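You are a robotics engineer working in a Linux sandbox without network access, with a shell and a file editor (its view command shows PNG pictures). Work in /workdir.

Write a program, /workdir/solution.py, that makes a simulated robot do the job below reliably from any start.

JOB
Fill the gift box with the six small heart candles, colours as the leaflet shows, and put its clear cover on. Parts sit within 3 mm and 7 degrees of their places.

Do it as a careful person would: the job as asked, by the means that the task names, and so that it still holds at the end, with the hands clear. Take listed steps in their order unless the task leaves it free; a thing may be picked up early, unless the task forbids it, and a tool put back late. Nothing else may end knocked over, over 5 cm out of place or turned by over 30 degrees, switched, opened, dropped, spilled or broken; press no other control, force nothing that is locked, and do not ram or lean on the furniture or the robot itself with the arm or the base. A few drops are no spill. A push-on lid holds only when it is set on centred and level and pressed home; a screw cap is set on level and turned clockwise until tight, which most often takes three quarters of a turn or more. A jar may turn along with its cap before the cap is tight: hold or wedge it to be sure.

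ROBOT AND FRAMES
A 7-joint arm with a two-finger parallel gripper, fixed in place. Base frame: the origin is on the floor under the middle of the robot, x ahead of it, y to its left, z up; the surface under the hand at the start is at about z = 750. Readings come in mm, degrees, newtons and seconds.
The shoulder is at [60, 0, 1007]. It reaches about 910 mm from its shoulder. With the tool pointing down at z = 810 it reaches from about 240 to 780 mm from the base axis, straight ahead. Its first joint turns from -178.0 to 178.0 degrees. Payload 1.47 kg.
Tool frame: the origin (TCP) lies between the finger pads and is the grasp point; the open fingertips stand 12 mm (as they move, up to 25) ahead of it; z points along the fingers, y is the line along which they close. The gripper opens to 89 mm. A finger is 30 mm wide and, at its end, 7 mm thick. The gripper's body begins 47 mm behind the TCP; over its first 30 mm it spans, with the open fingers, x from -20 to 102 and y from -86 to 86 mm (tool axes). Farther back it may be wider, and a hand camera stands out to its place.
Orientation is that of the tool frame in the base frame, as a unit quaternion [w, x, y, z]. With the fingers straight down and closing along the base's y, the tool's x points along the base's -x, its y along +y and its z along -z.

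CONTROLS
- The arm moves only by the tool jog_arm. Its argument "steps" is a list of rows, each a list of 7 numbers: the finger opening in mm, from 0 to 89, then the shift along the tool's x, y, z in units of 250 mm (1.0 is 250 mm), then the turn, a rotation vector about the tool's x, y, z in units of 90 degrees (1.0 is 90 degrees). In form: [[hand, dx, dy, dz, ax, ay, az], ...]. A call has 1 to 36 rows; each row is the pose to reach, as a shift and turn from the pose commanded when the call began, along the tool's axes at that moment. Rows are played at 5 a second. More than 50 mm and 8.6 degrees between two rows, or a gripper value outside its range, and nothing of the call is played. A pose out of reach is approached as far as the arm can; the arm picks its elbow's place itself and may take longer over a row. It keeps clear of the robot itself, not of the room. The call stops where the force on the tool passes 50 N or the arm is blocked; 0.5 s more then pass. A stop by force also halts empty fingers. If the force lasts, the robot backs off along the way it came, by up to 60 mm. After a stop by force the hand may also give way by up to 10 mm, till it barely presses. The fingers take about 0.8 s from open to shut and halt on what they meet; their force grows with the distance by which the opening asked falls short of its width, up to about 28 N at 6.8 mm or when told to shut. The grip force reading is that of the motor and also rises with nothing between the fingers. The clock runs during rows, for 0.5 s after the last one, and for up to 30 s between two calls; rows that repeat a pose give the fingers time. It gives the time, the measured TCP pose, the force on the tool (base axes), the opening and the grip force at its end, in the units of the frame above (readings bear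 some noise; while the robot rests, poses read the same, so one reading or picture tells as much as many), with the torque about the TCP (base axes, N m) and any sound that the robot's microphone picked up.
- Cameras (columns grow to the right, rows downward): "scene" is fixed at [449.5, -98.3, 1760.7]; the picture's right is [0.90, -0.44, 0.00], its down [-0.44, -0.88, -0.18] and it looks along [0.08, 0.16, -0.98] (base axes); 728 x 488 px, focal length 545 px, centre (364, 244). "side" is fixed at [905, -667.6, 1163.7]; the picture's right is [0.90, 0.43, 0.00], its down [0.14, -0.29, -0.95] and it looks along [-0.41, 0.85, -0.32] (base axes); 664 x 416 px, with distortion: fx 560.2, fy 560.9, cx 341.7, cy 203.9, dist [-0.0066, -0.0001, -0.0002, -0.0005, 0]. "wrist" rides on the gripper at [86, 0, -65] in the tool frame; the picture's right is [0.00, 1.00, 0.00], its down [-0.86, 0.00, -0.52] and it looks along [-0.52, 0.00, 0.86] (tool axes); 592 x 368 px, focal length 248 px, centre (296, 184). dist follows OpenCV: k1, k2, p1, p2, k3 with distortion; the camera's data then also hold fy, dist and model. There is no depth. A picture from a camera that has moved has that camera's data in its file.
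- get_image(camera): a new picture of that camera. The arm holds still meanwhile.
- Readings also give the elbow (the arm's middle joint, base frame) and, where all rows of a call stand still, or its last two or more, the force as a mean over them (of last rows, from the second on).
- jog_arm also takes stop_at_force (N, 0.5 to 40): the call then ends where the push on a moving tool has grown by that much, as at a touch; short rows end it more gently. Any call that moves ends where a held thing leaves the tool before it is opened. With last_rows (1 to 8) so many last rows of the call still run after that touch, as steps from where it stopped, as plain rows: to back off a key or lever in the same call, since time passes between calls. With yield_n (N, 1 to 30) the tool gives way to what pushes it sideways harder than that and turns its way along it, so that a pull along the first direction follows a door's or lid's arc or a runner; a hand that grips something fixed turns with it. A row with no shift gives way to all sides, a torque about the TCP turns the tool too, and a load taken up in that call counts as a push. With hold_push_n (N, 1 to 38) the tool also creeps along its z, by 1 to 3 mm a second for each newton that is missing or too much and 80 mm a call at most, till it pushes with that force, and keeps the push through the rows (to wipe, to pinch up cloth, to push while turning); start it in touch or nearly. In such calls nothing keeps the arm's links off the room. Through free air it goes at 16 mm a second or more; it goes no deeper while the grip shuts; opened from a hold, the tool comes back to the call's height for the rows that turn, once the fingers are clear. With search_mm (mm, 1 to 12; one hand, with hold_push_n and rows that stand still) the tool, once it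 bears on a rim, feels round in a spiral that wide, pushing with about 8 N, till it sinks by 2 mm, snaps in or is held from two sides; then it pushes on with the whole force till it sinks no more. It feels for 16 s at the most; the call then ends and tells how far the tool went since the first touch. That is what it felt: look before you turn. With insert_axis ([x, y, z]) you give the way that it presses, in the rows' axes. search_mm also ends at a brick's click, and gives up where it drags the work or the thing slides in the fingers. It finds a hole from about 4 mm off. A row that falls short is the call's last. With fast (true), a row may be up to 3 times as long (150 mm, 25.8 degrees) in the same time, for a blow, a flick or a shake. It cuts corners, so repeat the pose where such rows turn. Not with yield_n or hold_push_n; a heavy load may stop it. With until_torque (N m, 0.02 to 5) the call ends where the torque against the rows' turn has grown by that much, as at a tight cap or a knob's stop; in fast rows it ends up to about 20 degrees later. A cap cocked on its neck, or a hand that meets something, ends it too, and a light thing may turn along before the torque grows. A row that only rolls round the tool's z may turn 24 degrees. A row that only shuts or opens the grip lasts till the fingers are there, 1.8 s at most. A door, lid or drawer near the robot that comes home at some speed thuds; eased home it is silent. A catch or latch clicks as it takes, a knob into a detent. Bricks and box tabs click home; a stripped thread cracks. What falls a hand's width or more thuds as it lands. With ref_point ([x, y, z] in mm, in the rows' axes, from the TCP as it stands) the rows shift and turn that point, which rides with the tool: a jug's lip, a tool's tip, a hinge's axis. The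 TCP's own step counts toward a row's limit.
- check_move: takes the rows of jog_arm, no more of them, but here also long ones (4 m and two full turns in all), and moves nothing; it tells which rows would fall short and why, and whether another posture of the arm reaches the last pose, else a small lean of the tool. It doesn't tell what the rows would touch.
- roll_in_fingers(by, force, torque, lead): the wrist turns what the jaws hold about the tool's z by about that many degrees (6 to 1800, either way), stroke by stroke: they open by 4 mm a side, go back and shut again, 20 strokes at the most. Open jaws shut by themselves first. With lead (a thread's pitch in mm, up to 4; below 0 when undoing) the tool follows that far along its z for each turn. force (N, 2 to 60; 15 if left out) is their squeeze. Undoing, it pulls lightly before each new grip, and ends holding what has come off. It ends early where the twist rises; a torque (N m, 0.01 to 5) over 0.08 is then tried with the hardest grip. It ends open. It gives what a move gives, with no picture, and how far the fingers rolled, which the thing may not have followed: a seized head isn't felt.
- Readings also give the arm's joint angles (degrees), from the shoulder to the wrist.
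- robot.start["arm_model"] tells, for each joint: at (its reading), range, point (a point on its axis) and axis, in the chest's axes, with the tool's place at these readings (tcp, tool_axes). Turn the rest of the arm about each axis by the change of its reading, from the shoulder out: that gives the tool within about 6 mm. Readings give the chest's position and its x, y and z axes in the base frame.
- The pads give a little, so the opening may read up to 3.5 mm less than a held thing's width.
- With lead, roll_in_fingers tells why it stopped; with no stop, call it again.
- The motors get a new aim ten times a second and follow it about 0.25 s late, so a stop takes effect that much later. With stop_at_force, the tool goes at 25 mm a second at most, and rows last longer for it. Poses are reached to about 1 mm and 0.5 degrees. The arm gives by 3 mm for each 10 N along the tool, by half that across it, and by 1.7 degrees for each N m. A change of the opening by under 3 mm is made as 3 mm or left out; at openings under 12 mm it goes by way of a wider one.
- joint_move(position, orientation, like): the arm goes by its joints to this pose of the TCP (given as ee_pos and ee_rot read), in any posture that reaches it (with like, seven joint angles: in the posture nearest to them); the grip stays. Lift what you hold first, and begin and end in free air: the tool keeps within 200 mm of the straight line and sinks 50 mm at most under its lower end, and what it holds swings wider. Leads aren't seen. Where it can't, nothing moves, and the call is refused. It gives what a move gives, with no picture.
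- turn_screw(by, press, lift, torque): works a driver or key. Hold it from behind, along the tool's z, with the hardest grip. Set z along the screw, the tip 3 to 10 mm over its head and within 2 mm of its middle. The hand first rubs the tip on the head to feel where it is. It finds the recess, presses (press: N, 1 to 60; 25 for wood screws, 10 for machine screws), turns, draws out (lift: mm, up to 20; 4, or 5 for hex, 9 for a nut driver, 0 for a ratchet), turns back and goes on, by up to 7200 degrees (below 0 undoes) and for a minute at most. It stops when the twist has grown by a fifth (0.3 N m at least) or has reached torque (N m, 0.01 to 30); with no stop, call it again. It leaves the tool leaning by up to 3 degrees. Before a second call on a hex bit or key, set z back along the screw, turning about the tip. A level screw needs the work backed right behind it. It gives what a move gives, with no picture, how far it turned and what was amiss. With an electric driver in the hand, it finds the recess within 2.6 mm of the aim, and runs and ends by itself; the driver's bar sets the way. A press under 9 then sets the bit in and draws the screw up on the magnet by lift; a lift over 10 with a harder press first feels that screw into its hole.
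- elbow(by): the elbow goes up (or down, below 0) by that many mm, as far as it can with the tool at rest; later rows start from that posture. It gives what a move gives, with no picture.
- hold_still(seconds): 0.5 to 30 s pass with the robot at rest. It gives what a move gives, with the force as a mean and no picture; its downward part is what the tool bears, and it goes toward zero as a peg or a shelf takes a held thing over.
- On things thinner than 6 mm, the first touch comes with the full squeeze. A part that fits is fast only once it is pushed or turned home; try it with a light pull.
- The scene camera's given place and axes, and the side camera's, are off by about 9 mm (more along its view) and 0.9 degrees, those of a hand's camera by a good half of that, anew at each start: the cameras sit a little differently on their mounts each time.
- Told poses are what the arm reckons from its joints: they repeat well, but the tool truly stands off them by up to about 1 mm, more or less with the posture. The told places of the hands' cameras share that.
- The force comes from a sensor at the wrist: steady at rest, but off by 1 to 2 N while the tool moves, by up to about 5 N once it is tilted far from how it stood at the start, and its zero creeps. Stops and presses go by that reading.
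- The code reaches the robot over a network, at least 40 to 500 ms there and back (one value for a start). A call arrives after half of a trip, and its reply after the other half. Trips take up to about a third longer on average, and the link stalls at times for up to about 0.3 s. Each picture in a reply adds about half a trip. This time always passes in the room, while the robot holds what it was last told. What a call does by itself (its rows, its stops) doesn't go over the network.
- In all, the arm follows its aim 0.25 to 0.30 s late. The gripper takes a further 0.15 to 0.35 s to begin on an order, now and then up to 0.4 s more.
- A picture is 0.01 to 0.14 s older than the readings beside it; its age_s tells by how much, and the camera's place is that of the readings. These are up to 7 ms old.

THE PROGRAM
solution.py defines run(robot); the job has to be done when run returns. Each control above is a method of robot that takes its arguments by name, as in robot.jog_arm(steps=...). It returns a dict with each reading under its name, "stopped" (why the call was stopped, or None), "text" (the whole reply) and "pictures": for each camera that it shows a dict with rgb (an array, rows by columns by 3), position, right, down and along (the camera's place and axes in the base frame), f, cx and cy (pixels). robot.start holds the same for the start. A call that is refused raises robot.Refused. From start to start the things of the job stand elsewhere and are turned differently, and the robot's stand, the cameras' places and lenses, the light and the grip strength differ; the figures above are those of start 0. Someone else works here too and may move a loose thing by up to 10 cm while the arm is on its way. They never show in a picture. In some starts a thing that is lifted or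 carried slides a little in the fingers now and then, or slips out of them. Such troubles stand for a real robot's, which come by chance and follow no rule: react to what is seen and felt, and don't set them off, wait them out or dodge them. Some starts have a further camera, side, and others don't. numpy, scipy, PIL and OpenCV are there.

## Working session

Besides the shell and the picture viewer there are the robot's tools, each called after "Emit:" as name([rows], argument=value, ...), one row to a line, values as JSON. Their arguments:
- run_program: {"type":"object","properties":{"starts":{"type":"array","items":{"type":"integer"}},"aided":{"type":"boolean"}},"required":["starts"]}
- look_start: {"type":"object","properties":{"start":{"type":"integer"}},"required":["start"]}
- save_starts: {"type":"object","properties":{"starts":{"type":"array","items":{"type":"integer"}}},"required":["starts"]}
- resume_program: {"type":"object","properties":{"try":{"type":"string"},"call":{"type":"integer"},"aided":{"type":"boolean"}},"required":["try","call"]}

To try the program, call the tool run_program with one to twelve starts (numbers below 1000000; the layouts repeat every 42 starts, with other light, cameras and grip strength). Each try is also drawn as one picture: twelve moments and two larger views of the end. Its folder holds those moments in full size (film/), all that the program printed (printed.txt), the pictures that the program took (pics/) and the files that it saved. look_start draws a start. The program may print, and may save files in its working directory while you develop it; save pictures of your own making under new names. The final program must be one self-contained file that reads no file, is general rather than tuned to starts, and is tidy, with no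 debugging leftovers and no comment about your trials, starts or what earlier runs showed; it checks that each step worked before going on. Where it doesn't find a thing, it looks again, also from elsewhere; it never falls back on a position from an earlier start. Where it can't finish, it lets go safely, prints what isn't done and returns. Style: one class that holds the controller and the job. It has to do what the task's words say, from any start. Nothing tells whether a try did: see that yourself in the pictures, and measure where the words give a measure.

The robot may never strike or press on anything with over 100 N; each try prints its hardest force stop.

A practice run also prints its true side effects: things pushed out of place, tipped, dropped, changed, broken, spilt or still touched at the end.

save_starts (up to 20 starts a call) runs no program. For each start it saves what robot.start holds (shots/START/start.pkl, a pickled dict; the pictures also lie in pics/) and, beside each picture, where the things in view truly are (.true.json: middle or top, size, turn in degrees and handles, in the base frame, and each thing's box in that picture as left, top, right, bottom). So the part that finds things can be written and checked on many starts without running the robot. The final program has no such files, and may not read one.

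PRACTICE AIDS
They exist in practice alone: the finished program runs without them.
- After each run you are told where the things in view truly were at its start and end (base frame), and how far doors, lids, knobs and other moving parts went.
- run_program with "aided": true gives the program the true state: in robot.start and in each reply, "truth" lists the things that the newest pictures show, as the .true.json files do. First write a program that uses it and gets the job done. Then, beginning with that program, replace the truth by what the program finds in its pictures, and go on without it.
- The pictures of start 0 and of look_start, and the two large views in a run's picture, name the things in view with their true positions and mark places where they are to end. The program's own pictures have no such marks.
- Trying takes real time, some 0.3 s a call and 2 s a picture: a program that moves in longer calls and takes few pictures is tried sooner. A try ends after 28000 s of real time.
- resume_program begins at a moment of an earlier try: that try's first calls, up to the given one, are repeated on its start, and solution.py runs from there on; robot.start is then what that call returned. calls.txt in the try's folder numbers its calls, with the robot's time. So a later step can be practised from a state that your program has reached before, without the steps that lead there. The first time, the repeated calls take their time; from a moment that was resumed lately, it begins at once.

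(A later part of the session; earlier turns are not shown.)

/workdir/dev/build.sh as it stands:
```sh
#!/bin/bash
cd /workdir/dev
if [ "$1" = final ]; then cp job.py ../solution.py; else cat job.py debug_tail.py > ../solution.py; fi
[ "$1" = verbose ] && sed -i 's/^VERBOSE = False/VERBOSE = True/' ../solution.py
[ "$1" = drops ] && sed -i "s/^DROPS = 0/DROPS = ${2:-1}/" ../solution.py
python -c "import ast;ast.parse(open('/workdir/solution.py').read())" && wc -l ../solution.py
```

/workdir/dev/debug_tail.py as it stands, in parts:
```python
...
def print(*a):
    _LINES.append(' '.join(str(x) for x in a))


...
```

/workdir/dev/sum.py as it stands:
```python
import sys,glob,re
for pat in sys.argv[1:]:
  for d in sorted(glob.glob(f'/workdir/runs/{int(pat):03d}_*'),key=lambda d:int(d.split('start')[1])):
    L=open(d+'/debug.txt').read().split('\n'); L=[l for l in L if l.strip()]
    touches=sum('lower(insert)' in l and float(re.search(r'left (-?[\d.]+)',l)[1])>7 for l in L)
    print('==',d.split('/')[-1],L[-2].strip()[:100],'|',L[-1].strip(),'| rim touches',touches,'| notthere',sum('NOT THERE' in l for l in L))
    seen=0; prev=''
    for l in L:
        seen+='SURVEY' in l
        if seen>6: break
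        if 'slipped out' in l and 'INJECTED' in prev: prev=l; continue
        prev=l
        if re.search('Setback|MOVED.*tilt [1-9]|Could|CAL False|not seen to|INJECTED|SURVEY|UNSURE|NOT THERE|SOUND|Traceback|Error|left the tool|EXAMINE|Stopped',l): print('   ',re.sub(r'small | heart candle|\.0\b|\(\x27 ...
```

Emit:
run_program(starts=[111,42,43,45,48,49,50,51,52,53,54,56], aided=true)

```text
start 111: the program ran to its end; ended at 255 s after 167 calls; force stops 0; side effects: none; picture: runs/027_start111/film.png
truly, at the start (base frame, mm): heart gift box middle [635.0, 43.0, 759.0], turned -151.0 degrees; small red heart candle middle [455.0, 110.0, 762.0], turned -179.0 degrees; small purple heart candle middle [521.0, 194.0, 762.0], turned 175.0 degrees; small teal heart candle middle [333.0, 147.0, 762.0], turned -10.0 degrees; small teal heart candle middle [537.0, 307.0, 762.0], turned -53.0 degrees; small red heart candle middle [645.0, 359.0, 762.0], turned 92.0 degrees; small purple heart candle middle [582.0, 414.0, 762.0], turned 134.0 degrees; clear gift box cover middle [803.0, -85.0, 780.0], turned -134.0 degrees
truly, at the end (base frame, mm): heart gift box middle [636.0, 43.0, 759.0], turned -151.0 degrees; small red heart candle middle [619.0, 73.0, 771.0], turned -151.0 degrees; small purple heart candle middle [651.0, 15.0, 771.0], turned -151.0 degrees; small teal heart candle middle [680.0, 107.0, 771.0], turned -150.0 degrees; small teal heart candle middle [590.0, -19.0, 771.0], turned -150.0 degrees; small red heart candle middle [712.0, 47.0, 771.0], turned -151.0 degrees; small purple heart candle middle [557.0, 40.0, 771.0], turned -151.0 degrees; clear gift box cover middle [635.0, 42.0, 785.0], turned -151.0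 degrees
The box is filled and its cover is on. calls 167 clock 254.5 cpu 18

start 42: the program ran to its end; ended at 258 s after 170 calls; force stops 0; side effects: none; picture: runs/027_start42/film.png
truly, at the start (base frame, mm): heart gift box middle [588.0, 143.0, 759.0], turned -48.0 degrees; small red heart candle middle [504.0, 297.0, 762.0], turned 151.0 degrees; small purple heart candle middle [374.0, 185.0, 762.0], turned 15.0 degrees; small teal heart candle middle [490.0, 38.0, 762.0], turned 57.0 degrees; small teal heart candle middle [576.0, -38.0, 762.0], turned -118.0 degrees; small red heart candle middle [387.0, 300.0, 762.0], turned -125.0 degrees; small purple heart candle middle [438.0, 371.0, 762.0], turned 166.0 degrees; clear gift box cover middle [750.0, -61.0, 780.0], turned 48.0 degrees; toy frog middle [494.0, 569.0, 814.0], turned -59.0 degrees; toy mouse middle [462.0, 610.0, 803.0], turned -59.0 degrees; toy crab middle [404.0, 654.0, 797.0], turned -53.0 degrees; toy duck middle [440.0, 635.0, 792.0], turned -53.0 degrees; toy owl middle [538.0, 610.0, 846.0], turned -59.0 degrees; toy pig middle [503.0, 644.0, 847.0], turned -59.0 degrees; toy lamb middle [379.0, 679.0, 796.0], turned -53.0 degrees
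truly, at the end (base frame, mm): heart gift box middle [587.0, 143.0, 759.0], turned -49.0 degrees; small red heart candle middle [561.0, 119.0, 771.0], turned -49.0 degrees; small purple heart candle middle [607.0, 66.0, 771.0], turned -48.0 degrees; small teal heart candle middle [515.0, 171.0, 771.0], turned -48.0 degrees; small teal heart candle middle [658.0, 112.0, 771.0], turned -46.0 degrees; small red heart candle middle [565.0, 217.0, 771.0], turned -49.0 degrees; small purple heart candle middle [611.0, 164.0, 771.0], turned -49.0 degrees; clear gift box cover middle [587.0, 143.0, 785.0], turned -49.0 degrees; gift box leaflet middle [835.0, 216.0, 883.0], turned -45.0 degrees
The box is filled and its cover is on. calls 170 clock 257.8 cpu 16

start 43: the program ran to its end; ended at 277 s after 157 calls; force stops 0; side effects: none; picture: runs/027_start43/film.png
truly, at the start (base frame, mm): heart gift box middle [698.0, 209.0, 759.0], turned -45.0 degrees; small red heart candle middle [458.0, 361.0, 762.0], turned 87.0 degrees; small purple heart candle middle [532.0, 432.0, 762.0], turned -127.0 degrees; small teal heart candle middle [507.0, 292.0, 762.0], turned -125.0 degrees; small teal heart candle middle [537.0, 144.0, 762.0], turned -89.0 degrees; small red heart candle middle [593.0, 497.0, 762.0], turned 3.0 degrees; small purple heart candle middle [603.0, 356.0, 762.0], turned -103.0 degrees; clear gift box cover middle [808.0, 8.0, 780.0], turned 46.0 degrees
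truly, at the end (base frame, mm): heart gift box middle [698.0, 209.0, 759.0], turned -45.0 degrees; small red heart candle middle [672.0, 282.0, 771.0], turned -44.0 degrees; small purple heart candle middle [721.0, 232.0, 771.0], turned -45.0 degrees; small teal heart candle middle [770.0, 183.0, 771.0], turned -45.0 degrees; small teal heart candle middle [623.0, 234.0, 771.0], turned -45.0 degrees; small red heart candle middle [673.0, 184.0, 771.0], turned -45.0 degrees; small purple heart candle middle [722.0, 134.0, 771.0], turned -45.0 degrees; clear gift box cover middle [699.0, 209.0, 785.0], turned -45.0 degrees
The box is filled and its cover is on. calls 157 clock 276.4 cpu 15

start 45: the program ran to its end; ended at 239 s after 150 calls; force stops 0; side effects: none; picture: runs/027_start45/film.png
truly, at the start (base frame, mm): heart gift box middle [641.0, 175.0, 759.0], turned -45.0 degrees; small red heart candle middle [579.0, 50.0, 762.0], turned 109.0 degrees; small purple heart candle middle [574.0, 466.0, 762.0], turned -142.0 degrees; small teal heart candle middle [549.0, 362.0, 762.0], turned -137.0 degrees; small teal heart candle middle [354.0, 263.0, 762.0], turned -133.0 degrees; small red heart candle middle [462.0, 263.0, 762.0], turned -124.0 degrees; small purple heart candle middle [401.0, 188.0, 762.0], turned -145.0 degrees; clear gift box cover middle [783.0, -17.0, 780.0], turned 47.0 degrees
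truly, at the end (base frame, mm): heart gift box middle [642.0, 176.0, 759.0], turned -45.0 degrees; small red heart candle middle [615.0, 248.0, 771.0], turned -43.0 degrees; small purple heart candle middle [665.0, 199.0, 771.0], turned -44.0 degrees; small teal heart candle middle [715.0, 150.0, 771.0], turned -44.0 degrees; small teal heart candle middle [568.0, 200.0, 771.0], turned -45.0 degrees; small red heart candle middle [617.0, 150.0, 771.0], turned -44.0 degrees; small purple heart candle middle [667.0, 101.0, 771.0], turned -45.0 degrees; clear gift box cover middle [643.0, 175.0, 785.0], turned -44.0 degrees; gift box leaflet middle [835.0, 268.0, 883.0], turned -43.0 degrees
The box is filled and its cover is on. calls 150 clock 238.7 cpu 14

start 48: the program ran to its end; ended at 244 s after 159 calls; force stops 0; side effects: none; picture: runs/027_start48/film.png
truly, at the start (base frame, mm): heart gift box middle [723.0, 102.0, 759.0], turned -42.0 degrees; small red heart candle middle [505.0, 157.0, 762.0], turned -95.0 degrees; small purple heart candle middle [607.0, 289.0, 762.0], turned -49.0 degrees; small teal heart candle middle [685.0, 317.0, 762.0], turned -169.0 degrees; small teal heart candle middle [672.0, -64.0, 762.0], turned -23.0 degrees; small red heart candle middle [650.0, 415.0, 762.0], turned -36.0 degrees; small purple heart candle middle [561.0, 68.0, 762.0], turned 38.0 degrees; clear gift box cover middle [829.0, -96.0, 780.0], turned 50.0 degrees
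truly, at the end (base frame, mm): heart gift box middle [723.0, 102.0, 759.0], turned -42.0 degrees; small red heart candle middle [693.0, 173.0, 771.0], turned -43.0 degrees; small purple heart candle middle [745.0, 125.0, 771.0], turned -42.0 degrees; small teal heart candle middle [647.0, 124.0, 771.0], turned -44.0 degrees; small teal heart candle middle [797.0, 78.0, 771.0], turned -42.0 degrees; small red heart candle middle [699.0, 75.0, 771.0], turned -42.0 degrees; small purple heart candle middle [751.0, 28.0, 771.0], turned -42.0 degrees; clear gift box cover middle [723.0, 102.0, 785.0], turned -42.0 degrees
The box is filled and its cover is on. calls 159 clock 244.2 cpu 16

start 49: the program ran to its end; ended at 231 s after 164 calls; force stops 0; side effects: none; picture: runs/027_start49/film.png
truly, at the start (base frame, mm): heart gift box middle [608.0, 143.0, 759.0], turned -46.0 degrees; small red heart candle middle [470.0, 100.0, 762.0], turned 24.0 degrees; small purple heart candle middle [456.0, 339.0, 762.0], turned 58.0 degrees; small teal heart candle middle [424.0, 262.0, 762.0], turned 79.0 degrees; small teal heart candle middle [527.0, 419.0, 762.0], turned -78.0 degrees; small red heart candle middle [546.0, 322.0, 762.0], turned 115.0 degrees; small purple heart candle middle [319.0, 249.0, 762.0], turned -2.0 degrees; clear gift box cover middle [745.0, -47.0, 780.0], turned 58.0 degrees; toy frog middle [494.0, 569.0, 814.0], turned -59.0 degrees; toy owl middle [538.0, 610.0, 846.0], turned -59.0 degrees; gift box leaflet middle [825.0, 226.0, 883.0], turned -45.0 degrees; toy mouse middle [462.0, 610.0, 803.0], turned -59.0 degrees; toy pig middle [503.0, 644.0, 847.0], turned -59.0 degrees; toy duck middle [440.0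, 635.0, 792.0], turned -53.0 degrees
truly, at the end (base frame, mm): heart gift box middle [606.0, 141.0, 759.0], turned -46.0 degrees; small red heart candle middle [581.0, 214.0, 771.0], turned -46.0 degrees; small purple heart candle middle [629.0, 164.0, 771.0], turned -46.0 degrees; small teal heart candle middle [532.0, 166.0, 771.0], turned -46.0 degrees; small teal heart candle middle [678.0, 114.0, 771.0], turned -46.0 degrees; small red heart candle middle [582.0, 116.0, 771.0], turned -45.0 degrees; small purple heart candle middle [630.0, 67.0, 771.0], turned -47.0 degrees; clear gift box cover middle [607.0, 141.0, 785.0], turned -46.0 degrees; gift box leaflet middle [825.0, 226.0, 883.0], turned -45.0 degrees
The box is filled and its cover is on. calls 164 clock 231.2 cpu 14

start 50: the program ran to its end; ended at 213 s after 140 calls; force stops 0; side effects: none; picture: runs/027_start50/film.png
truly, at the start (base frame, mm): heart gift box middle [626.0, 21.0, 759.0], turned -51.0 degrees; small red heart candle middle [410.0, 34.0, 762.0], turned -110.0 degrees; small purple heart candle middle [485.0, 277.0, 762.0], turned -111.0 degrees; small teal heart candle middle [374.0, 146.0, 762.0], turned 23.0 degrees; small teal heart candle middle [597.0, 289.0, 762.0], turned 63.0 degrees; small red heart candle middle [542.0, 213.0, 762.0], turned 109.0 degrees; small purple heart candle middle [470.0, 171.0, 762.0], turned 1.0 degrees; clear gift box cover middle [782.0, -178.0, 780.0], turned -141.0 degrees; toy frog middle [529.0, 463.0, 814.0], turned -59.0 degrees; toy owl middle [573.0, 504.0, 846.0], turned -59.0 degrees; toy mouse middle [498.0, 504.0, 803.0], turned -59.0 degrees; toy pig middle [539.0, 538.0, 847.0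], turned -59.0 degrees; toy duck middle [475.0, 529.0, 792.0], turned -53.0 degrees; toy chick middle [505.0, 573.0, 847.0], turned -59.0 degrees; toy crab middle [440.0, 547.0, 797.0], turned -53.0 degrees; clear display stand middle [500.0, 538.0, 783.0], turned -45.0 degrees
truly, at the end (base frame, mm): heart gift box middle [626.0, 21.0, 759.0], turned -51.0 degrees; small red heart candle middle [598.0, -1.0, 771.0], turned -51.0 degrees; small purple heart candle middle [652.0, 41.0, 771.0], turned -51.0 degrees; small teal heart candle middle [555.0, 54.0, 771.0], turned -51.0 degrees; small teal heart candle middle [696.0, -13.0, 771.0], turned -52.0 degrees; small red heart candle middle [608.0, 96.0, 771.0], turned -51.0 degrees; small purple heart candle middle [642.0, -56.0, 771.0], turned -52.0 degrees; clear gift box cover middle [626.0, 21.0, 785.0], turned -52.0 degrees; gift box leaflet middle [860.0, 101.0, 883.0], turned -48.0 degrees
The box is filled and its cover is on. calls 140 clock 213.2 cpu 14

start 51: the program ran to its end; ended at 310 s after 176 calls; force stops 0; side effects: none; picture: runs/027_start51/film.png
truly, at the start (base frame, mm): heart gift box middle [641.0, 33.0, 759.0], turned -45.0 degrees; small red heart candle middle [519.0, -9.0, 762.0], turned -135.0 degrees; small purple heart candle middle [599.0, 309.0, 762.0], turned 142.0 degrees; small teal heart candle middle [461.0, 226.0, 762.0], turned -41.0 degrees; small teal heart candle middle [417.0, 96.0, 762.0], turned -134.0 degrees; small red heart candle middle [508.0, 170.0, 762.0], turned -111.0 degrees; small purple heart candle middle [575.0, -89.0, 762.0], turned 157.0 degrees; clear gift box cover middle [768.0, -182.0, 780.0], turned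 48.0 degrees; toy frog middle [529.0, 463.0, 814.0], turned -59.0 degrees; toy mouse middle [498.0, 504.0, 803.0], turned -59.0 degrees; toy crab middle [440.0, 547.0, 797.0], turned -53.0 degrees; toy duck middle [475.0, 529.0, 792.0], turned -53.0 degrees; toy lamb middle [414.0, 573.0, 796.0], turned -53.0 degrees; pink bauble middle [336.0, 591.0, 785.0], turned -45.0 degrees; toy pig middle [539.0, 538.0, 847.0], turned -59.0 degrees; toy chick middle [505.0, 573.0, 847.0], turned -59.0 degrees
truly, at the end (base frame, mm): heart gift box middle [642.0, 33.0, 759.0], turned -45.0 degrees; small red heart candle middle [616.0, 7.0, 771.0], turned -44.0 degrees; small purple heart candle middle [665.0, 56.0, 771.0], turned -45.0 degrees; small teal heart candle middle [567.0, 58.0, 771.0], turned -45.0 degrees; small teal heart candle middle [714.0, 5.0, 771.0], turned -45.0 degrees; small red heart candle middle [614.0, 105.0, 771.0], turned -45.0 degrees; small purple heart candle middle [666.0, -42.0, 771.0], turned -45.0 degrees; clear gift box cover middle [642.0, 33.0, 785.0], turned -45.0 degrees; gift box leaflet middle [860.0, 106.0, 883.0], turned -47.0 degrees
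The box is filled and its cover is on. calls 176 clock 309.4 cpu 15

start 52: the program ran to its end; ended at 295 s after 185 calls; force stops 0; side effects: none; picture: runs/027_start52/film.png
truly, at the start (base frame, mm): heart gift box middle [616.0, -31.0, 759.0], turned -138.0 degrees; small red heart candle middle [358.0, 154.0, 762.0], turned 110.0 degrees; small purple heart candle middle [527.0, 201.0, 762.0], turned -106.0 degrees; small teal heart candle middle [575.0, 129.0, 762.0], turned 127.0 degrees; small teal heart candle middle [473.0, 269.0, 762.0], turned -157.0 degrees; small red heart candle middle [600.0, 295.0, 762.0], turned -106.0 degrees; small purple heart candle middle [513.0, 51.0, 762.0], turned -115.0 degrees; clear gift box cover middle [758.0, -163.0, 780.0], turned 45.0 degrees
truly, at the end (base frame, mm): heart gift box middle [616.0, -31.0, 759.0], turned -138.0 degrees; small red heart candle middle [592.0, -5.0, 771.0], turned -138.0 degrees; small purple heart candle middle [638.0, -55.0, 771.0], turned -138.0 degrees; small teal heart candle middle [644.0, 42.0, 771.0], turned -138.0 degrees; small teal heart candle middle [586.0, -101.0, 771.0], turned -137.0 degrees; small red heart candle middle [690.0, -8.0, 771.0], turned -138.0 degrees; small purple heart candle middle [539.0, -51.0, 771.0], turned -138.0 degrees; clear gift box cover middle [615.0, -31.0, 785.0], turned -138.0 degrees; gift box leaflet middle [870.0, 104.0, 883.0], turned -45.0 degrees
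The box is filled and its cover is on. calls 185 clock 294.7 cpu 20

start 53: the program ran to its end; ended at 246 s after 163 calls; force stops 0; side effects: none; picture: runs/027_start53/film.png
truly, at the start (base frame, mm): heart gift box middle [626.0, 16.0, 759.0], turned -136.0 degrees; small red heart candle middle [467.0, 174.0, 762.0], turned 54.0 degrees; small purple heart candle middle [615.0, 183.0, 762.0], turned -38.0 degrees; small teal heart candle middle [556.0, 300.0, 762.0], turned -126.0 degrees; small teal heart candle middle [624.0, 387.0, 762.0], turned -157.0 degrees; small red heart candle middle [514.0, 95.0, 762.0], turned -108.0 degrees; small purple heart candle middle [490.0, 343.0, 762.0], turned -39.0 degrees; clear gift box cover middle [781.0, -75.0, 780.0], turned 42.0 degrees; toy frog middle [529.0, 534.0, 814.0], turned -59.0 degrees; toy owl middle [573.0, 575.0, 846.0], turned -59.0 degrees; toy mouse middle [498.0, 574.0, 803.0], turned -59.0 degrees; toy pig middle [539.0, 608.0, 847.0], turned -59.0 degrees
truly, at the end (base frame, mm): heart gift box middle [627.0, 16.0, 759.0], turned -136.0 degrees; small red heart candle middle [602.0, 41.0, 771.0], turned -135.0 degrees; small purple heart candle middle [553.0, -8.0, 771.0], turned -136.0 degrees; small teal heart candle middle [599.0, -57.0, 771.0], turned -136.0 degrees; small teal heart candle middle [652.0, 90.0, 771.0], turned -136.0 degrees; small red heart candle middle [700.0, 41.0, 771.0], turned -135.0 degrees; small purple heart candle middle [649.0, -8.0, 771.0], turned -136.0 degrees; clear gift box cover middle [626.0, 15.0, 785.0], turned -136.0 degrees; gift box leaflet middle [854.0, 193.0, 883.0], turned -45.0 degrees
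The box is filled and its cover is on. calls 163 clock 246.1 cpu 15

start 54: the program ran to its end; ended at 254 s after 164 calls; force stops 0; side effects: none; picture: runs/027_start54/film.png
truly, at the start (base frame, mm): heart gift box middle [675.0, 212.0, 759.0], turned -44.0 degrees; small red heart candle middle [511.0, 283.0, 762.0], turned 16.0 degrees; small purple heart candle middle [501.0, 416.0, 762.0], turned -27.0 degrees; small teal heart candle middle [628.0, 417.0, 762.0], turned 105.0 degrees; small teal heart candle middle [559.0, 138.0, 762.0], turned 164.0 degrees; small red heart candle middle [386.0, 321.0, 762.0], turned -126.0 degrees; small purple heart candle middle [556.0, 482.0, 762.0], turned 58.0 degrees; clear gift box cover middle [826.0, 35.0, 780.0], turned 48.0 degrees
truly, at the end (base frame, mm): heart gift box middle [675.0, 212.0, 759.0], turned -44.0 degrees; small red heart candle middle [646.0, 284.0, 771.0], turned -44.0 degrees; small purple heart candle middle [697.0, 235.0, 771.0], turned -43.0 degrees; small teal heart candle middle [599.0, 234.0, 771.0], turned -43.0 degrees; small teal heart candle middle [748.0, 187.0, 771.0], turned -44.0 degrees; small red heart candle middle [650.0, 186.0, 771.0], turned -44.0 degrees; small purple heart candle middle [701.0, 138.0, 771.0], turned -44.0 degrees; clear gift box cover middle [674.0, 211.0, 785.0], turned -43.0 degrees
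The box is filled and its cover is on. calls 164 clock 253.5 cpu 16

start 56: the program ran to its end; ended at 206 s after 143 calls; force stops 0; side effects: none; picture: runs/027_start56/film.png
truly, at the start (base frame, mm): heart gift box middle [657.0, 158.0, 759.0], turned -44.0 degrees; small red heart candle middle [436.0, 142.0, 762.0], turned 56.0 degrees; small purple heart candle middle [558.0, 425.0, 762.0], turned -72.0 degrees; small teal heart candle middle [413.0, 256.0, 762.0], turned -74.0 degrees; small teal heart candle middle [527.0, 99.0, 762.0], turned 27.0 degrees; small red heart candle middle [579.0, 20.0, 762.0], turned 82.0 degrees; small purple heart candle middle [545.0, 309.0, 762.0], turned -73.0 degrees; clear gift box cover middle [814.0, -58.0, 780.0], turned 45.0 degrees; pink bauble middle [371.0, 697.0, 785.0], turned -45.0 degrees; toy crab middle [475.0, 654.0, 797.0], turned -53.0 degrees; toy lamb middle [449.0, 679.0, 796.0], turned -53.0 degrees; toy frog middle [565.0, 569.0, 814.0], turned -59.0 degrees; toy mouse middle [533.0, 610.0, 803.0], turned -59.0 degrees; bright pink case lid middle [404.0, 752.0, 847.0], turned to 0.0 degrees (shut 0.0, open 170.0); toy duck middle [510.0, 635.0, 792.0], turned -53.0 degrees; clear craft case lid middle [346.0, 758.0, 820.0], turned to -0.0 degrees (shut 0.0, open 170.0)
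truly, at the end (base frame, mm): heart gift box middle [658.0, 160.0, 759.0], turned -44.0 degrees; small red heart candle middle [630.0, 232.0, 771.0], turned -43.0 degrees; small purple heart candle middle [680.0, 183.0, 771.0], turned -44.0 degrees; small teal heart candle middle [584.0, 183.0, 771.0], turned -46.0 degrees; small teal heart candle middle [732.0, 134.0, 771.0], turned -44.0 degrees; small red heart candle middle [634.0, 134.0, 771.0], turned -43.0 degrees; small purple heart candle middle [684.0, 86.0, 771.0], turned -45.0 degrees; clear gift box cover middle [658.0, 160.0, 785.0], turned -44.0 degrees; gift box leaflet middle [870.0, 237.0, 883.0], turned -49.0 degrees; toy frog middle [565.0, 569.0, 814.0], turned -59.0 degrees
truly, parts that move: bright pink case lid turns from 0 (shut) to 170 (open) degrees: 0 at the start, 0 to 0 on the way, 0 at the end; clear craft case lid turns from 0 (shut) to 170 (open) degrees: -0 at the start, -0 to -0 on the way, -0 at the end
The box is filled and its cover is on. calls 143 clock 206.2 cpu 15
```

```bash
cd /workdir/dev && python sum.py 27 | cut -c1-170; ./build.sh drops 5
```

```text
== 027_start42 The box is filled and its cover is on. | calls 170 clock 257.8 cpu 16 | rim touches 0 | notthere 0
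    [22] jog_arm n=13 t=42 pos=[481.8, 259.8, 833] w=30.7 F=[0.3, 0, -0.2] q=[14, 16, 18, 121, -7, 44, 34] stopped in row 7: the held thing left the tool;
    Setback with the red candle: it slipped out of the fingers
    Setback with the teal candle: the fingers did not close on it
== 027_start43 The box is filled and its cover is on. | calls 157 clock 276.4 cpu 15 | rim touches 0 | notthere 0
== 027_start45 The box is filled and its cover is on. | calls 150 clock 238.7 cpu 14 | rim touches 0 | notthere 0
== 027_start48 The box is filled and its cover is on. | calls 159 clock 244.2 cpu 16 | rim touches 0 | notthere 0
== 027_start49 The box is filled and its cover is on. | calls 164 clock 231.2 cpu 14 | rim touches 6 | notthere 0
== 027_start50 The box is filled and its cover is on. | calls 140 clock 213.2 cpu 14 | rim touches 0 | notthere 0
== 027_start51 The box is filled and its cover is on. | calls 176 clock 309.4 cpu 15 | rim touches 4 | notthere 0
    [127] jog_arm n=3 t=225.4 pos=[570.3, -99.5, 811.1] w=31.3 F=[0.1, -0.3, -0.4] q=[-5, 22, -6, 116, 4, 42, 100] stopped in row 3: the held thing left t
    Setback with the purple candle: it slipped out of the fingers
== 027_start52 The box is filled and its cover is on. | calls 185 clock 294.7 cpu 20 | rim touches 0 | notthere 1
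    [108] NOT THERE
    [121] MOVED purple [531, 63, 768] 133 tilt 90
    EXAMINE [123, 125, 128]   err[-1.   1.2  0.3] yaw-0.1 tilt90', 'lean 90', [0.82, 0.85, 0.8]) 2.2s
== 027_start53 The box is filled and its cover is on. | calls 163 clock 246.1 cpu 15 | rim touches 0 | notthere 0
    [61] jog_arm n=3 t=96.4 pos=[564, 294.6, 811.6] w=31.3 F=[0.1, -0.1, -0.5] q=[25, 32, 6, 100, -5, 49, 69] stopped in row 3: the held thing left the to
    Setback with the teal candle: it slipped out of the fingers
== 027_start54 The box is filled and its cover is on. | calls 164 clock 253.5 cpu 16 | rim touches 0 | notthere 0
== 027_start56 The box is filled and its cover is on. | calls 143 clock 206.2 cpu 15 | rim touches 0 | notthere 0
== 027_start111 The box is filled and its cover is on. | calls 167 clock 254.5 cpu 18 | rim touches 2 | notthere 1
    [57] NOT THERE
    EXAMINE [144, 146, 148]   err[-0.1 -0.8 -0.9] yaw-0.2 tilt0', 'lean 1', [0.79, 0.76, 0.81]) 1.3s
1573 ../solution.py
```

Emit:
run_program(starts=[57,59,62,64,65,67], aided=true)

```text
start 57: the program ran to its end; ended at 717 s after 380 calls; force stops 0; side effects: none; picture: runs/028_start57/film.png
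truly, at the start (base frame, mm): heart gift box middle [316.0, 577.0, 759.0], turned -3.0 degrees; small red heart candle middle [220.0, 434.0, 762.0], turned -23.0 degrees; small purple heart candle middle [128.0, 593.0, 762.0], turned 75.0 degrees; small teal heart candle middle [152.0, 513.0, 762.0], turned -159.0 degrees; small teal heart candle middle [380.0, 439.0, 762.0], turned 168.0 degrees; small red heart candle middle [123.0, 428.0, 762.0], turned 128.0 degrees; small purple heart candle middle [86.0, 689.0, 762.0], turned -154.0 degrees; clear gift box cover middle [544.0, 524.0, 780.0], turned 78.0 degrees
truly, at the end (base frame, mm): heart gift box middle [315.0, 576.0, 759.0], turned -4.0 degrees; small red heart candle middle [247.0, 613.0, 771.0], turned -4.0 degrees; small purple heart candle middle [317.0, 608.0, 771.0], turned -4.0 degrees; small teal heart candle middle [243.0, 545.0, 771.0], turned -4.0 degrees; small teal heart candle middle [387.0, 603.0, 771.0], turned -2.0 degrees; small red heart candle middle [314.0, 540.0, 771.0], turned -4.0 degrees; small purple heart candle middle [384.0, 536.0, 771.0], turned -4.0 degrees; clear gift box cover middle [316.0, 576.0, 785.0], turned -4.0 degrees
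The box is filled and its cover is on. calls 380 clock 717.3 cpu 55

start 59: the program ran to its end; ended at 987 s after 440 calls; force stops 0; side effects: none; picture: runs/028_start59/film.png
truly, at the start (base frame, mm): heart gift box middle [724.0, 32.0, 759.0], turned -44.0 degrees; small red heart candle middle [540.0, 107.0, 762.0], turned 136.0 degrees; small purple heart candle middle [633.0, 331.0, 762.0], turned -105.0 degrees; small teal heart candle middle [675.0, -117.0, 762.0], turned 78.0 degrees; small teal heart candle middle [527.0, -22.0, 762.0], turned -136.0 degrees; small red heart candle middle [541.0, 232.0, 762.0], turned -27.0 degrees; small purple heart candle middle [454.0, 136.0, 762.0], turned -159.0 degrees; clear gift box cover middle [836.0, -167.0, 780.0], turned 42.0 degrees
truly, at the end (base frame, mm): heart gift box middle [721.0, 35.0, 759.0], turned -43.0 degrees; small red heart candle middle [691.0, 106.0, 771.0], turned -42.0 degrees; small purple heart candle middle [743.0, 59.0, 771.0], turned -43.0 degrees; small teal heart candle middle [794.0, 11.0, 771.0], turned -43.0 degrees; small teal heart candle middle [645.0, 56.0, 771.0], turned -44.0 degrees; small red heart candle middle [697.0, 8.0, 771.0], turned -43.0 degrees; small purple heart candle middle [748.0, -40.0, 771.0], turned -43.0 degrees; clear gift box cover middle [721.0, 34.0, 785.0], turned -43.0 degrees
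The box is filled and its cover is on. calls 440 clock 986.3 cpu 59

start 62: the program ran to its end; ended at 703 s after 398 calls; force stops 0; side effects: none; picture: runs/028_start62/film.png
truly, at the start (base frame, mm): heart gift box middle [657.0, 110.0, 759.0], turned 58.0 degrees; small red heart candle middle [448.0, 126.0, 762.0], turned 62.0 degrees; small purple heart candle middle [515.0, 383.0, 762.0], turned -107.0 degrees; small teal heart candle middle [497.0, 208.0, 762.0], turned -48.0 degrees; small teal heart candle middle [405.0, 266.0, 762.0], turned -76.0 degrees; small red heart candle middle [639.0, 368.0, 762.0], turned 168.0 degrees; small purple heart candle middle [566.0, 249.0, 762.0], turned -6.0 degrees; clear gift box cover middle [792.0, -30.0, 780.0], turned 45.0 degrees
truly, at the end (base frame, mm): heart gift box middle [658.0, 111.0, 759.0], turned 58.0 degrees; small red heart candle middle [689.0, 92.0, 771.0], turned 59.0 degrees; small purple heart candle middle [726.0, 151.0, 771.0], turned 59.0 degrees; small teal heart candle middle [667.0, 187.0, 771.0], turned 57.0 degrees; small teal heart candle middle [651.0, 33.0, 771.0], turned 59.0 degrees; small red heart candle middle [593.0, 69.0, 771.0], turned 58.0 degrees; small purple heart candle middle [630.0, 128.0, 771.0], turned 58.0 degrees; clear gift box cover middle [659.0, 111.0, 785.0], turned 58.0 degrees
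The box is filled and its cover is on. calls 398 clock 703.1 cpu 53

start 64: the program ran to its end; ended at 659 s after 376 calls; force stops 0; side effects: none; picture: runs/028_start64/film.png
truly, at the start (base frame, mm): heart gift box middle [659.0, 174.0, 759.0], turned 131.0 degrees; small red heart candle middle [380.0, 261.0, 762.0], turned 77.0 degrees; small purple heart candle middle [524.0, 448.0, 762.0], turned 91.0 degrees; small teal heart candle middle [489.0, 253.0, 762.0], turned 77.0 degrees; small teal heart candle middle [567.0, 324.0, 762.0], turned -52.0 degrees; small red heart candle middle [681.0, 456.0, 762.0], turned 104.0 degrees; small purple heart candle middle [421.0, 357.0, 762.0], turned 8.0 degrees; clear gift box cover middle [818.0, 22.0, 780.0], turned 44.0 degrees
truly, at the end (base frame, mm): heart gift box middle [658.0, 172.0, 759.0], turned 132.0 degrees; small red heart candle middle [681.0, 98.0, 771.0], turned 133.0 degrees; small purple heart candle middle [634.0, 150.0, 771.0], turned 132.0 degrees; small teal heart candle middle [586.0, 202.0, 771.0], turned 133.0 degrees; small teal heart candle middle [731.0, 143.0, 771.0], turned 132.0 degrees; small red heart candle middle [685.0, 196.0, 771.0], turned 133.0 degrees; small purple heart candle middle [638.0, 248.0, 771.0], turned 132.0 degrees; clear gift box cover middle [658.0, 171.0, 785.0], turned 132.0 degrees
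The box is filled and its cover is on. calls 376 clock 658.9 cpu 50

start 65: the program ran to its end; ended at 762 s after 400 calls; force stops 0; side effects: none; picture: runs/028_start65/film.png
truly, at the start (base frame, mm): heart gift box middle [729.0, 28.0, 759.0], turned -46.0 degrees; small red heart candle middle [564.0, 143.0, 762.0], turned 69.0 degrees; small purple heart candle middle [624.0, 312.0, 762.0], turned -28.0 degrees; small teal heart candle middle [502.0, 55.0, 762.0], turned -132.0 degrees; small teal heart candle middle [493.0, 214.0, 762.0], turned 117.0 degrees; small red heart candle middle [602.0, -46.0, 762.0], turned -137.0 degrees; small purple heart candle middle [648.0, 229.0, 762.0], turned -167.0 degrees; clear gift box cover middle [843.0, -158.0, 780.0], turned 43.0 degrees; pink bauble middle [407.0, 590.0, 785.0], turned -45.0 degrees; bright pink case lid middle [439.0, 646.0, 847.0], turned to 0.0 degrees (shut 0.0, open 170.0); toy lamb middle [485.0, 573.0, 796.0], turned -53.0 degrees; toy crab middle [511.0, 547.0, 797.0], turned -53.0 degrees; clear craft case lid middle [382.0, 652.0, 820.0], turned to -0.0 degrees (shut 0.0, open 170.0); bright pink case middle [448.0, 655.0, 846.0], turned -45.0 degrees; clear craft case middle [391.0, 661.0, 820.0], turned -45.0 degrees; boxed eraser middle [354.0, 645.0, 782.0], turned -49.0 degrees
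truly, at the end (base frame, mm): heart gift box middle [728.0, 29.0, 759.0], turned -46.0 degrees; small red heart candle middle [703.0, 102.0, 771.0], turned -45.0 degrees; small purple heart candle middle [753.0, 51.0, 771.0], turned -46.0 degrees; small teal heart candle middle [654.0, 55.0, 771.0], turned -46.0 degrees; small teal heart candle middle [801.0, 0.0, 771.0], turned -46.0 degrees; small red heart candle middle [703.0, 4.0, 771.0], turned -46.0 degrees; small purple heart candle middle [750.0, -46.0, 771.0], turned -45.0 degrees; clear gift box cover middle [728.0, 29.0, 785.0], turned -46.0 degrees
truly, parts that move: bright pink case lid turns from 0 (shut) to 170 (open) degrees: 0 at the start, 0 to 0 on the way, 0 at the end; clear craft case lid turns from 0 (shut) to 170 (open) degrees: -0 at the start, -0 to -0 on the way, -0 at the end
The box is filled and its cover is on. calls 400 clock 762.2 cpu 51

start 67: the program ran to its end; ended at 574 s after 341 calls; force stops 0; side effects: none; picture: runs/028_start67/film.png
truly, at the start (base frame, mm): heart gift box middle [632.0, 135.0, 759.0], turned -45.0 degrees; small red heart candle middle [556.0, 305.0, 762.0], turned -15.0 degrees; small purple heart candle middle [504.0, 18.0, 762.0], turned 107.0 degrees; small teal heart candle middle [589.0, -37.0, 762.0], turned -162.0 degrees; small teal heart candle middle [382.0, 188.0, 762.0], turned 50.0 degrees; small red heart candle middle [638.0, 357.0, 762.0], turned -122.0 degrees; small purple heart candle middle [489.0, 240.0, 762.0], turned -83.0 degrees; clear gift box cover middle [784.0, -83.0, 780.0], turned 41.0 degrees
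truly, at the end (base frame, mm): heart gift box middle [631.0, 139.0, 759.0], turned -45.0 degrees; small red heart candle middle [603.0, 210.0, 771.0], turned -43.0 degrees; small purple heart candle middle [654.0, 163.0, 771.0], turned -44.0 degrees; small teal heart candle middle [704.0, 114.0, 771.0], turned -45.0 degrees; small teal heart candle middle [556.0, 162.0, 771.0], turned -45.0 degrees; small red heart candle middle [606.0, 114.0, 771.0], turned -45.0 degrees; small purple heart candle middle [657.0, 63.0, 771.0], turned -44.0 degrees; clear gift box cover middle [632.0, 139.0, 785.0], turned -45.0 degrees; gift box leaflet middle [870.0, 175.0, 883.0], turned -45.0 degrees
The box is filled and its cover is on. calls 341 clock 573.5 cpu 42
```

```bash
cd /workdir/dev && grep -E "CAL|inhand|lower\(insert|SITS|CHOOSE" ../runs/027_start49/debug.txt | cut -c1-170; python sum.py 28 | grep -E "^==|Setback" | grep -v "slipped out" | cut -c1-150
```

```text
CAL True [5.1, 0.86, 5.99, -0.29, -0.27, 0.05] box[607.1 142.2   0.  -45.4   0.    0. ] err[-0.9 -0.8  0.5] yaw0.6 tilt0 leaflet False [875.7  91.5 750.  -45.4   0.    0.
[13] CHOOSE red [468.7  98.1  24.5] grip [ 37. 100.  -5.] stage None 0.2s
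  [22] inhand same sup0.83>0.83 red [ 0.8 -0.3  0.6] yaw0.4 tilt0 | box [-0.7 -1.2 -0.6] yaw0.5 tilt0 0.98
  [25] inhand same sup0.91>0.91 red [ 0.7 -0.7  0.4] yaw-0.0 tilt0 | box [-0.6 -1.3 -0.6] yaw0.6 tilt0 0.98
  [27] lower(insert) left 4.5 [ 0.1 -0.1]
  [30] SITS True [ 0.4 -0.3  0.2] sup0.92/0.69 [-0.4 -2.4 -1.1] yaw1.0 tilt0 t 51.1
[32] CHOOSE purple [456.3 336.7  61. ] grip [37. 90. -5.] stage None 0.2s
  [41] inhand same sup0.84>0.84 purple [-0.1 -0.8  0.1] yaw0.7 tilt0 | box [-0.6 -1.9 -0.1] yaw0.8 tilt0 0.99
  [44] inhand same sup0.85>0.85 purple [ 0.1 -0.8  0.3] yaw0.7 tilt0 | box [-0.4 -1.9 -0.1] yaw0.8 tilt0 0.95
  [46] lower(insert) left 3.4 [ 0.6 -0. ]
  [49] SITS True [ 0.2 -0.9 -0. ] sup0.90/0.69 [-0.4 -1.8 -0.6] yaw0.7 tilt0 t 79.2
[49] CHOOSE teal [524.4 417.8 -77.6] grip [37. 90. -5.] stage None 0.2s
  [58] inhand same sup0.88>0.88 teal [ 0.2 -1.4  0.2] yaw0.4 tilt0 | box [-0.6 -2.2 -0.1] yaw0.8 tilt0 0.94
  [61] inhand same sup0.87>0.87 teal [-0.2 -1.8 -0.3] yaw-0.1 tilt0 | box [-0.6 -2.6 -0.1] yaw0.8 tilt0 0.96
  [63] lower(insert) left 3.4 [0.4 0.4]
  [66] SITS True [-0.5  0.6  0.4] sup0.97/0.68 [ 0.1 -1.3 -0. ] yaw1.1 tilt0 t 102.4
[66] CHOOSE teal [422.2 258.8  78.7] grip [36.1 90.   0. ] stage None 0.1s
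  [75] inhand same sup0.93>0.93 teal [ 0.2 -1.2  0.8] yaw1.0 tilt0 | box [ 0.3 -1.4  0.5] yaw0.7 tilt0 0.74
  [78] inhand same sup0.89>0.89 teal [ 0.9 -1.   0.2] yaw1.0 tilt0 | box [ 0.6 -1.3  0.5] yaw0.7 tilt0 0.75
  [80] lower(insert) left 3.3 [-0.4 -0.7]
  [83] SITS True [ 0.9 -1.1 -0.3] sup0.96/0.68 [-1. -2. -1.] yaw0.4 tilt0 t 126.8
[83] CHOOSE red [546.  321.2 116.9] grip [ 36.1 -80.    0. ] stage None 0.1s
  [93] inhand CHANGE[-1.1 -1.2  0.  -2.6 -0.1 -2.7] sup0.80>0.83 red [-1.1 -1.1  0. ] yaw0.3 tilt0 | box [-0.4 -1.1 -0.5] yaw0.8 tilt0 0.91
  [96] inhand CHANGE[ 0.2 -0.2  0.  -0.2 -0.2 -0.5] sup0.76>0.73 red [-1.8 -1.   0.1] yaw-0.2 tilt3 | box [-0.5 -0.8 -0.5] yaw0.8 tilt0 0.88
  [98] lower(insert) left 10.7 [-0.1 -0.5]
  [100] inhand CHANGE[-0.  -0.   0.  -0.2  0.1  0.5] sup0.72>0.75 red [-1.5 -0.8 -0.2] yaw-0.4 tilt3 | box [ 0.1 -0.7 -0.5] yaw0.8 tilt0 0.89
  [102] lower(insert) left 10.9 [-0.1  0.9]
  [104] inhand CHANGE[ 0.1  0.1 -0.  -0.  -0.1  0.4] sup0.75>0.76 red [-1.3 -1.5 -0.1] yaw-0.2 tilt3 | box [ 0.  -0.2 -0.5] yaw-0.1 tilt0 0.88
  [106] lower(insert) left 3.9 [0.5 0.3]
  [109] SITS True [0.2 0.3 0.6] sup0.91/0.47 [ 0.2 -0.3 -1. ] yaw0.5 tilt0 t 158.6
[109] CHOOSE purple [318.9 245.9  -0. ] grip [37. 90.  5.] stage None 0.1s
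  [119] inhand same sup0.94>0.94 purple [-0.2 -1.1  0.2] yaw0.8 tilt0 | box [-1.3 -2.5 -0.5] yaw-0.2 tilt0 0.69
  [122] inhand same sup0.93>0.93 purple [ 0.6 -0.9 -0. ] yaw-0.2 tilt1 | box [-1.7 -3.  -0.5] yaw-0.2 tilt0 0.68
  [124] lower(insert) left 11.6 [1.  0.8]
  [126] inhand same sup0.88>0.88 purple [ 0.4 -0.6  0.6] yaw0.8 tilt1 | box [-1.9 -3.3 -0.5] yaw-0.3 tilt0 0.69
  [128] lower(insert) left 10.7 [0.5 0.6]
  [130] inhand CHANGE[ 0.2 -0.9  0.   0.  -0.1 -2.9] sup0.76>0.93 purple [ 0.  -1.5 -0.2] yaw0.8 tilt2 | box [-1.3 -3.2 -0.5] yaw0.4 tilt0 0.70
  [132] lower(insert) left 13.1 [0.4 0.2]
  [134] inhand CHANGE[-0.1 -0.9  0.   0.2 -0.1 -2. ] sup0.72>0.90 purple [ 0.  -1.5 -0.8] yaw0.8 tilt2 | box [-1.6 -3.3 -0.5] yaw0.3 tilt0 0.73
  [136] lower(insert) left 12.3 [0.2 0.4]
  [138] inhand same sup0.90>0.90 purple [-0.3 -1.2 -0.4] yaw0.1 tilt1 | box [-1.3 -2.8 -0.5] yaw0.3 tilt0 0.74
  [140] lower(insert) left 3.8 [ 0.6 -0.4]
  [143] SITS True [ 0.1  0.4 -1.1] sup0.92/0.69 [-0.1 -2.  -0.1] yaw0.7 tilt0 t 200.4
  [144] SITS False [-0.4  0.2  2.4] sup0.97/0.10 [-2.  -1.5 -0.1] yaw3.1 tilt0 t 200.4
  [144] SITS True [-0.2 -0.4 -0.3] sup0.88/0.54 [-1.  -1.8 -0.1] yaw0.4 tilt0 t 200.4
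  [144] SITS True [-0.3 -0.1  0.1] sup0.94/0.79 [-0.6 -1.2 -0.1] yaw0.8 tilt0 t 200.4
  [144] SITS True [-0.1 -0.  -0.1] sup0.98/0.45 [-1.2 -1.8 -0.1] yaw1.7 tilt0 t 200.4
  [144] SITS True [0.4 0.7 0.5] sup0.98/0.38 [-0.1 -1.3 -0.1] yaw0.3 tilt0 t 200.4
  [144] SITS True [ 0.1  0.4 -0.8] sup0.92/0.68 [-0.2 -2.  -0.1] yaw1.0 tilt0 t 200.4
  [146] SITS True [0.1 0.2 0. ] sup0.89/0.69 [-0.9 -1.2 -1.1] yaw0.6 tilt0 t 203.8
[146] CHOOSE cover [744.5 -46.2  58.1] grip [ 67.2 -90.    0. ] stage None 0.1s
  [155] inhand same sup0.93>0.93 cover [-0.  -1.  -0.6] yaw-0.2 tilt0 | box [ 0.2 -1.3 -0.6] yaw0.6 tilt0 0.66
  [158] inhand same sup0.94>0.94 cover [-1.  -0.7 -0.4] yaw-0.2 tilt0 | box [ 0.  -1.3 -0.6] yaw0.7 tilt0 0.66
  [160] lower(insert) left 3.9 [ 0.7 -0.1]
  [163] SITS True [0.6 0.5 0.1] sup0.78/1.00 [-0.  -0.6 -1.1] yaw0.7 tilt0 t 228.0
== 028_start57 The box is filled and its cover is on. | calls 380 clock 717.3 cpu 55 | rim touches 0 | notthere 0
== 028_start59 The box is filled and its cover is on. | calls 440 clock 986.3 cpu 59 | rim touches 1 | notthere 2
== 028_start62 The box is filled and its cover is on. | calls 398 clock 703.1 cpu 53 | rim touches 2 | notthere 1
== 028_start64 The box is filled and its cover is on. | calls 376 clock 658.9 cpu 50 | rim touches 1 | notthere 0
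== 028_start65 The box is filled and its cover is on. | calls 400 clock 762.2 cpu 51 | rim touches 4 | notthere 0
== 028_start67 The box is filled and its cover is on. | calls 341 clock 573.5 cpu 42 | rim touches 0 | notthere 0
```

```bash
cd /workdir/dev && awk 'length>120{print FILENAME": "FNR": "length}' job.py; python -m pyflakes job.py 2>&1 | head; python - <<'E'
import ast,re,collections
s=open('job.py').read(); t=ast.parse(s)
names=[n.name for n in ast.walk(t) if isinstance(n,ast.FunctionDef)]
for n in t.body:
    if isinstance(n,ast.Assign):
        names+=[x.id for x in ast.walk(n.targets[0]) if isinstance(x,ast.Name)]
    if isinstance(n,(ast.Import,ast.ImportFrom)): names+=[a.asname or a.name for a in n.names]
print([n for n in names if len(re.findall(r'\b'+n+r'\b',s))<2])
# unused locals / arguments
for f in ast.walk(t):
    if isinstance(f,ast.FunctionDef):
        st={x.id for x in ast.walk(f) if isinstance(x,ast.Name) and isinstance(x.ctx,ast.Store)}|{a.arg for a in f.args.args}
        ld={x.id for x in ast.walk(f) if isinstance(x,ast.Name) and isinstance(x.ctx,ast.Load)}
        if st-ld-{'_'}: print(f.name,st-ld-{'_'})
E
grep -n "#" job.py | grep -v "# ----"; grep -niE "start [0-9]|trial|truth|debug|practice" job.py
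```

```text
python3.13: No module named pyflakes
['run', '__init__']
21:# The parts. The heart's outline is its radius by the angle from the cleft.
30:# The leaflet, across and up its sheet from the middle heart of the plan's upper row. It stands
31:# before the wall, which is more than WALL behind that heart; a clear rack of toys stands to its left.
37:# The arm.
42:# The map of the table, and the expected error of a pose (x, y, z, turns about them) before a fit.
394:            # A change of hue leans toward the darker side; the mix of the two colours shows the true edge.
562:            # The top and the foot of a wall lie close together, and a fit can take one for the other.
1261:        # One picture tells distance poorly, but the thing cannot have risen in the fingers.
```

```bash
cd /workdir/dev && ./build.sh
```

```text
1573 ../solution.py
```

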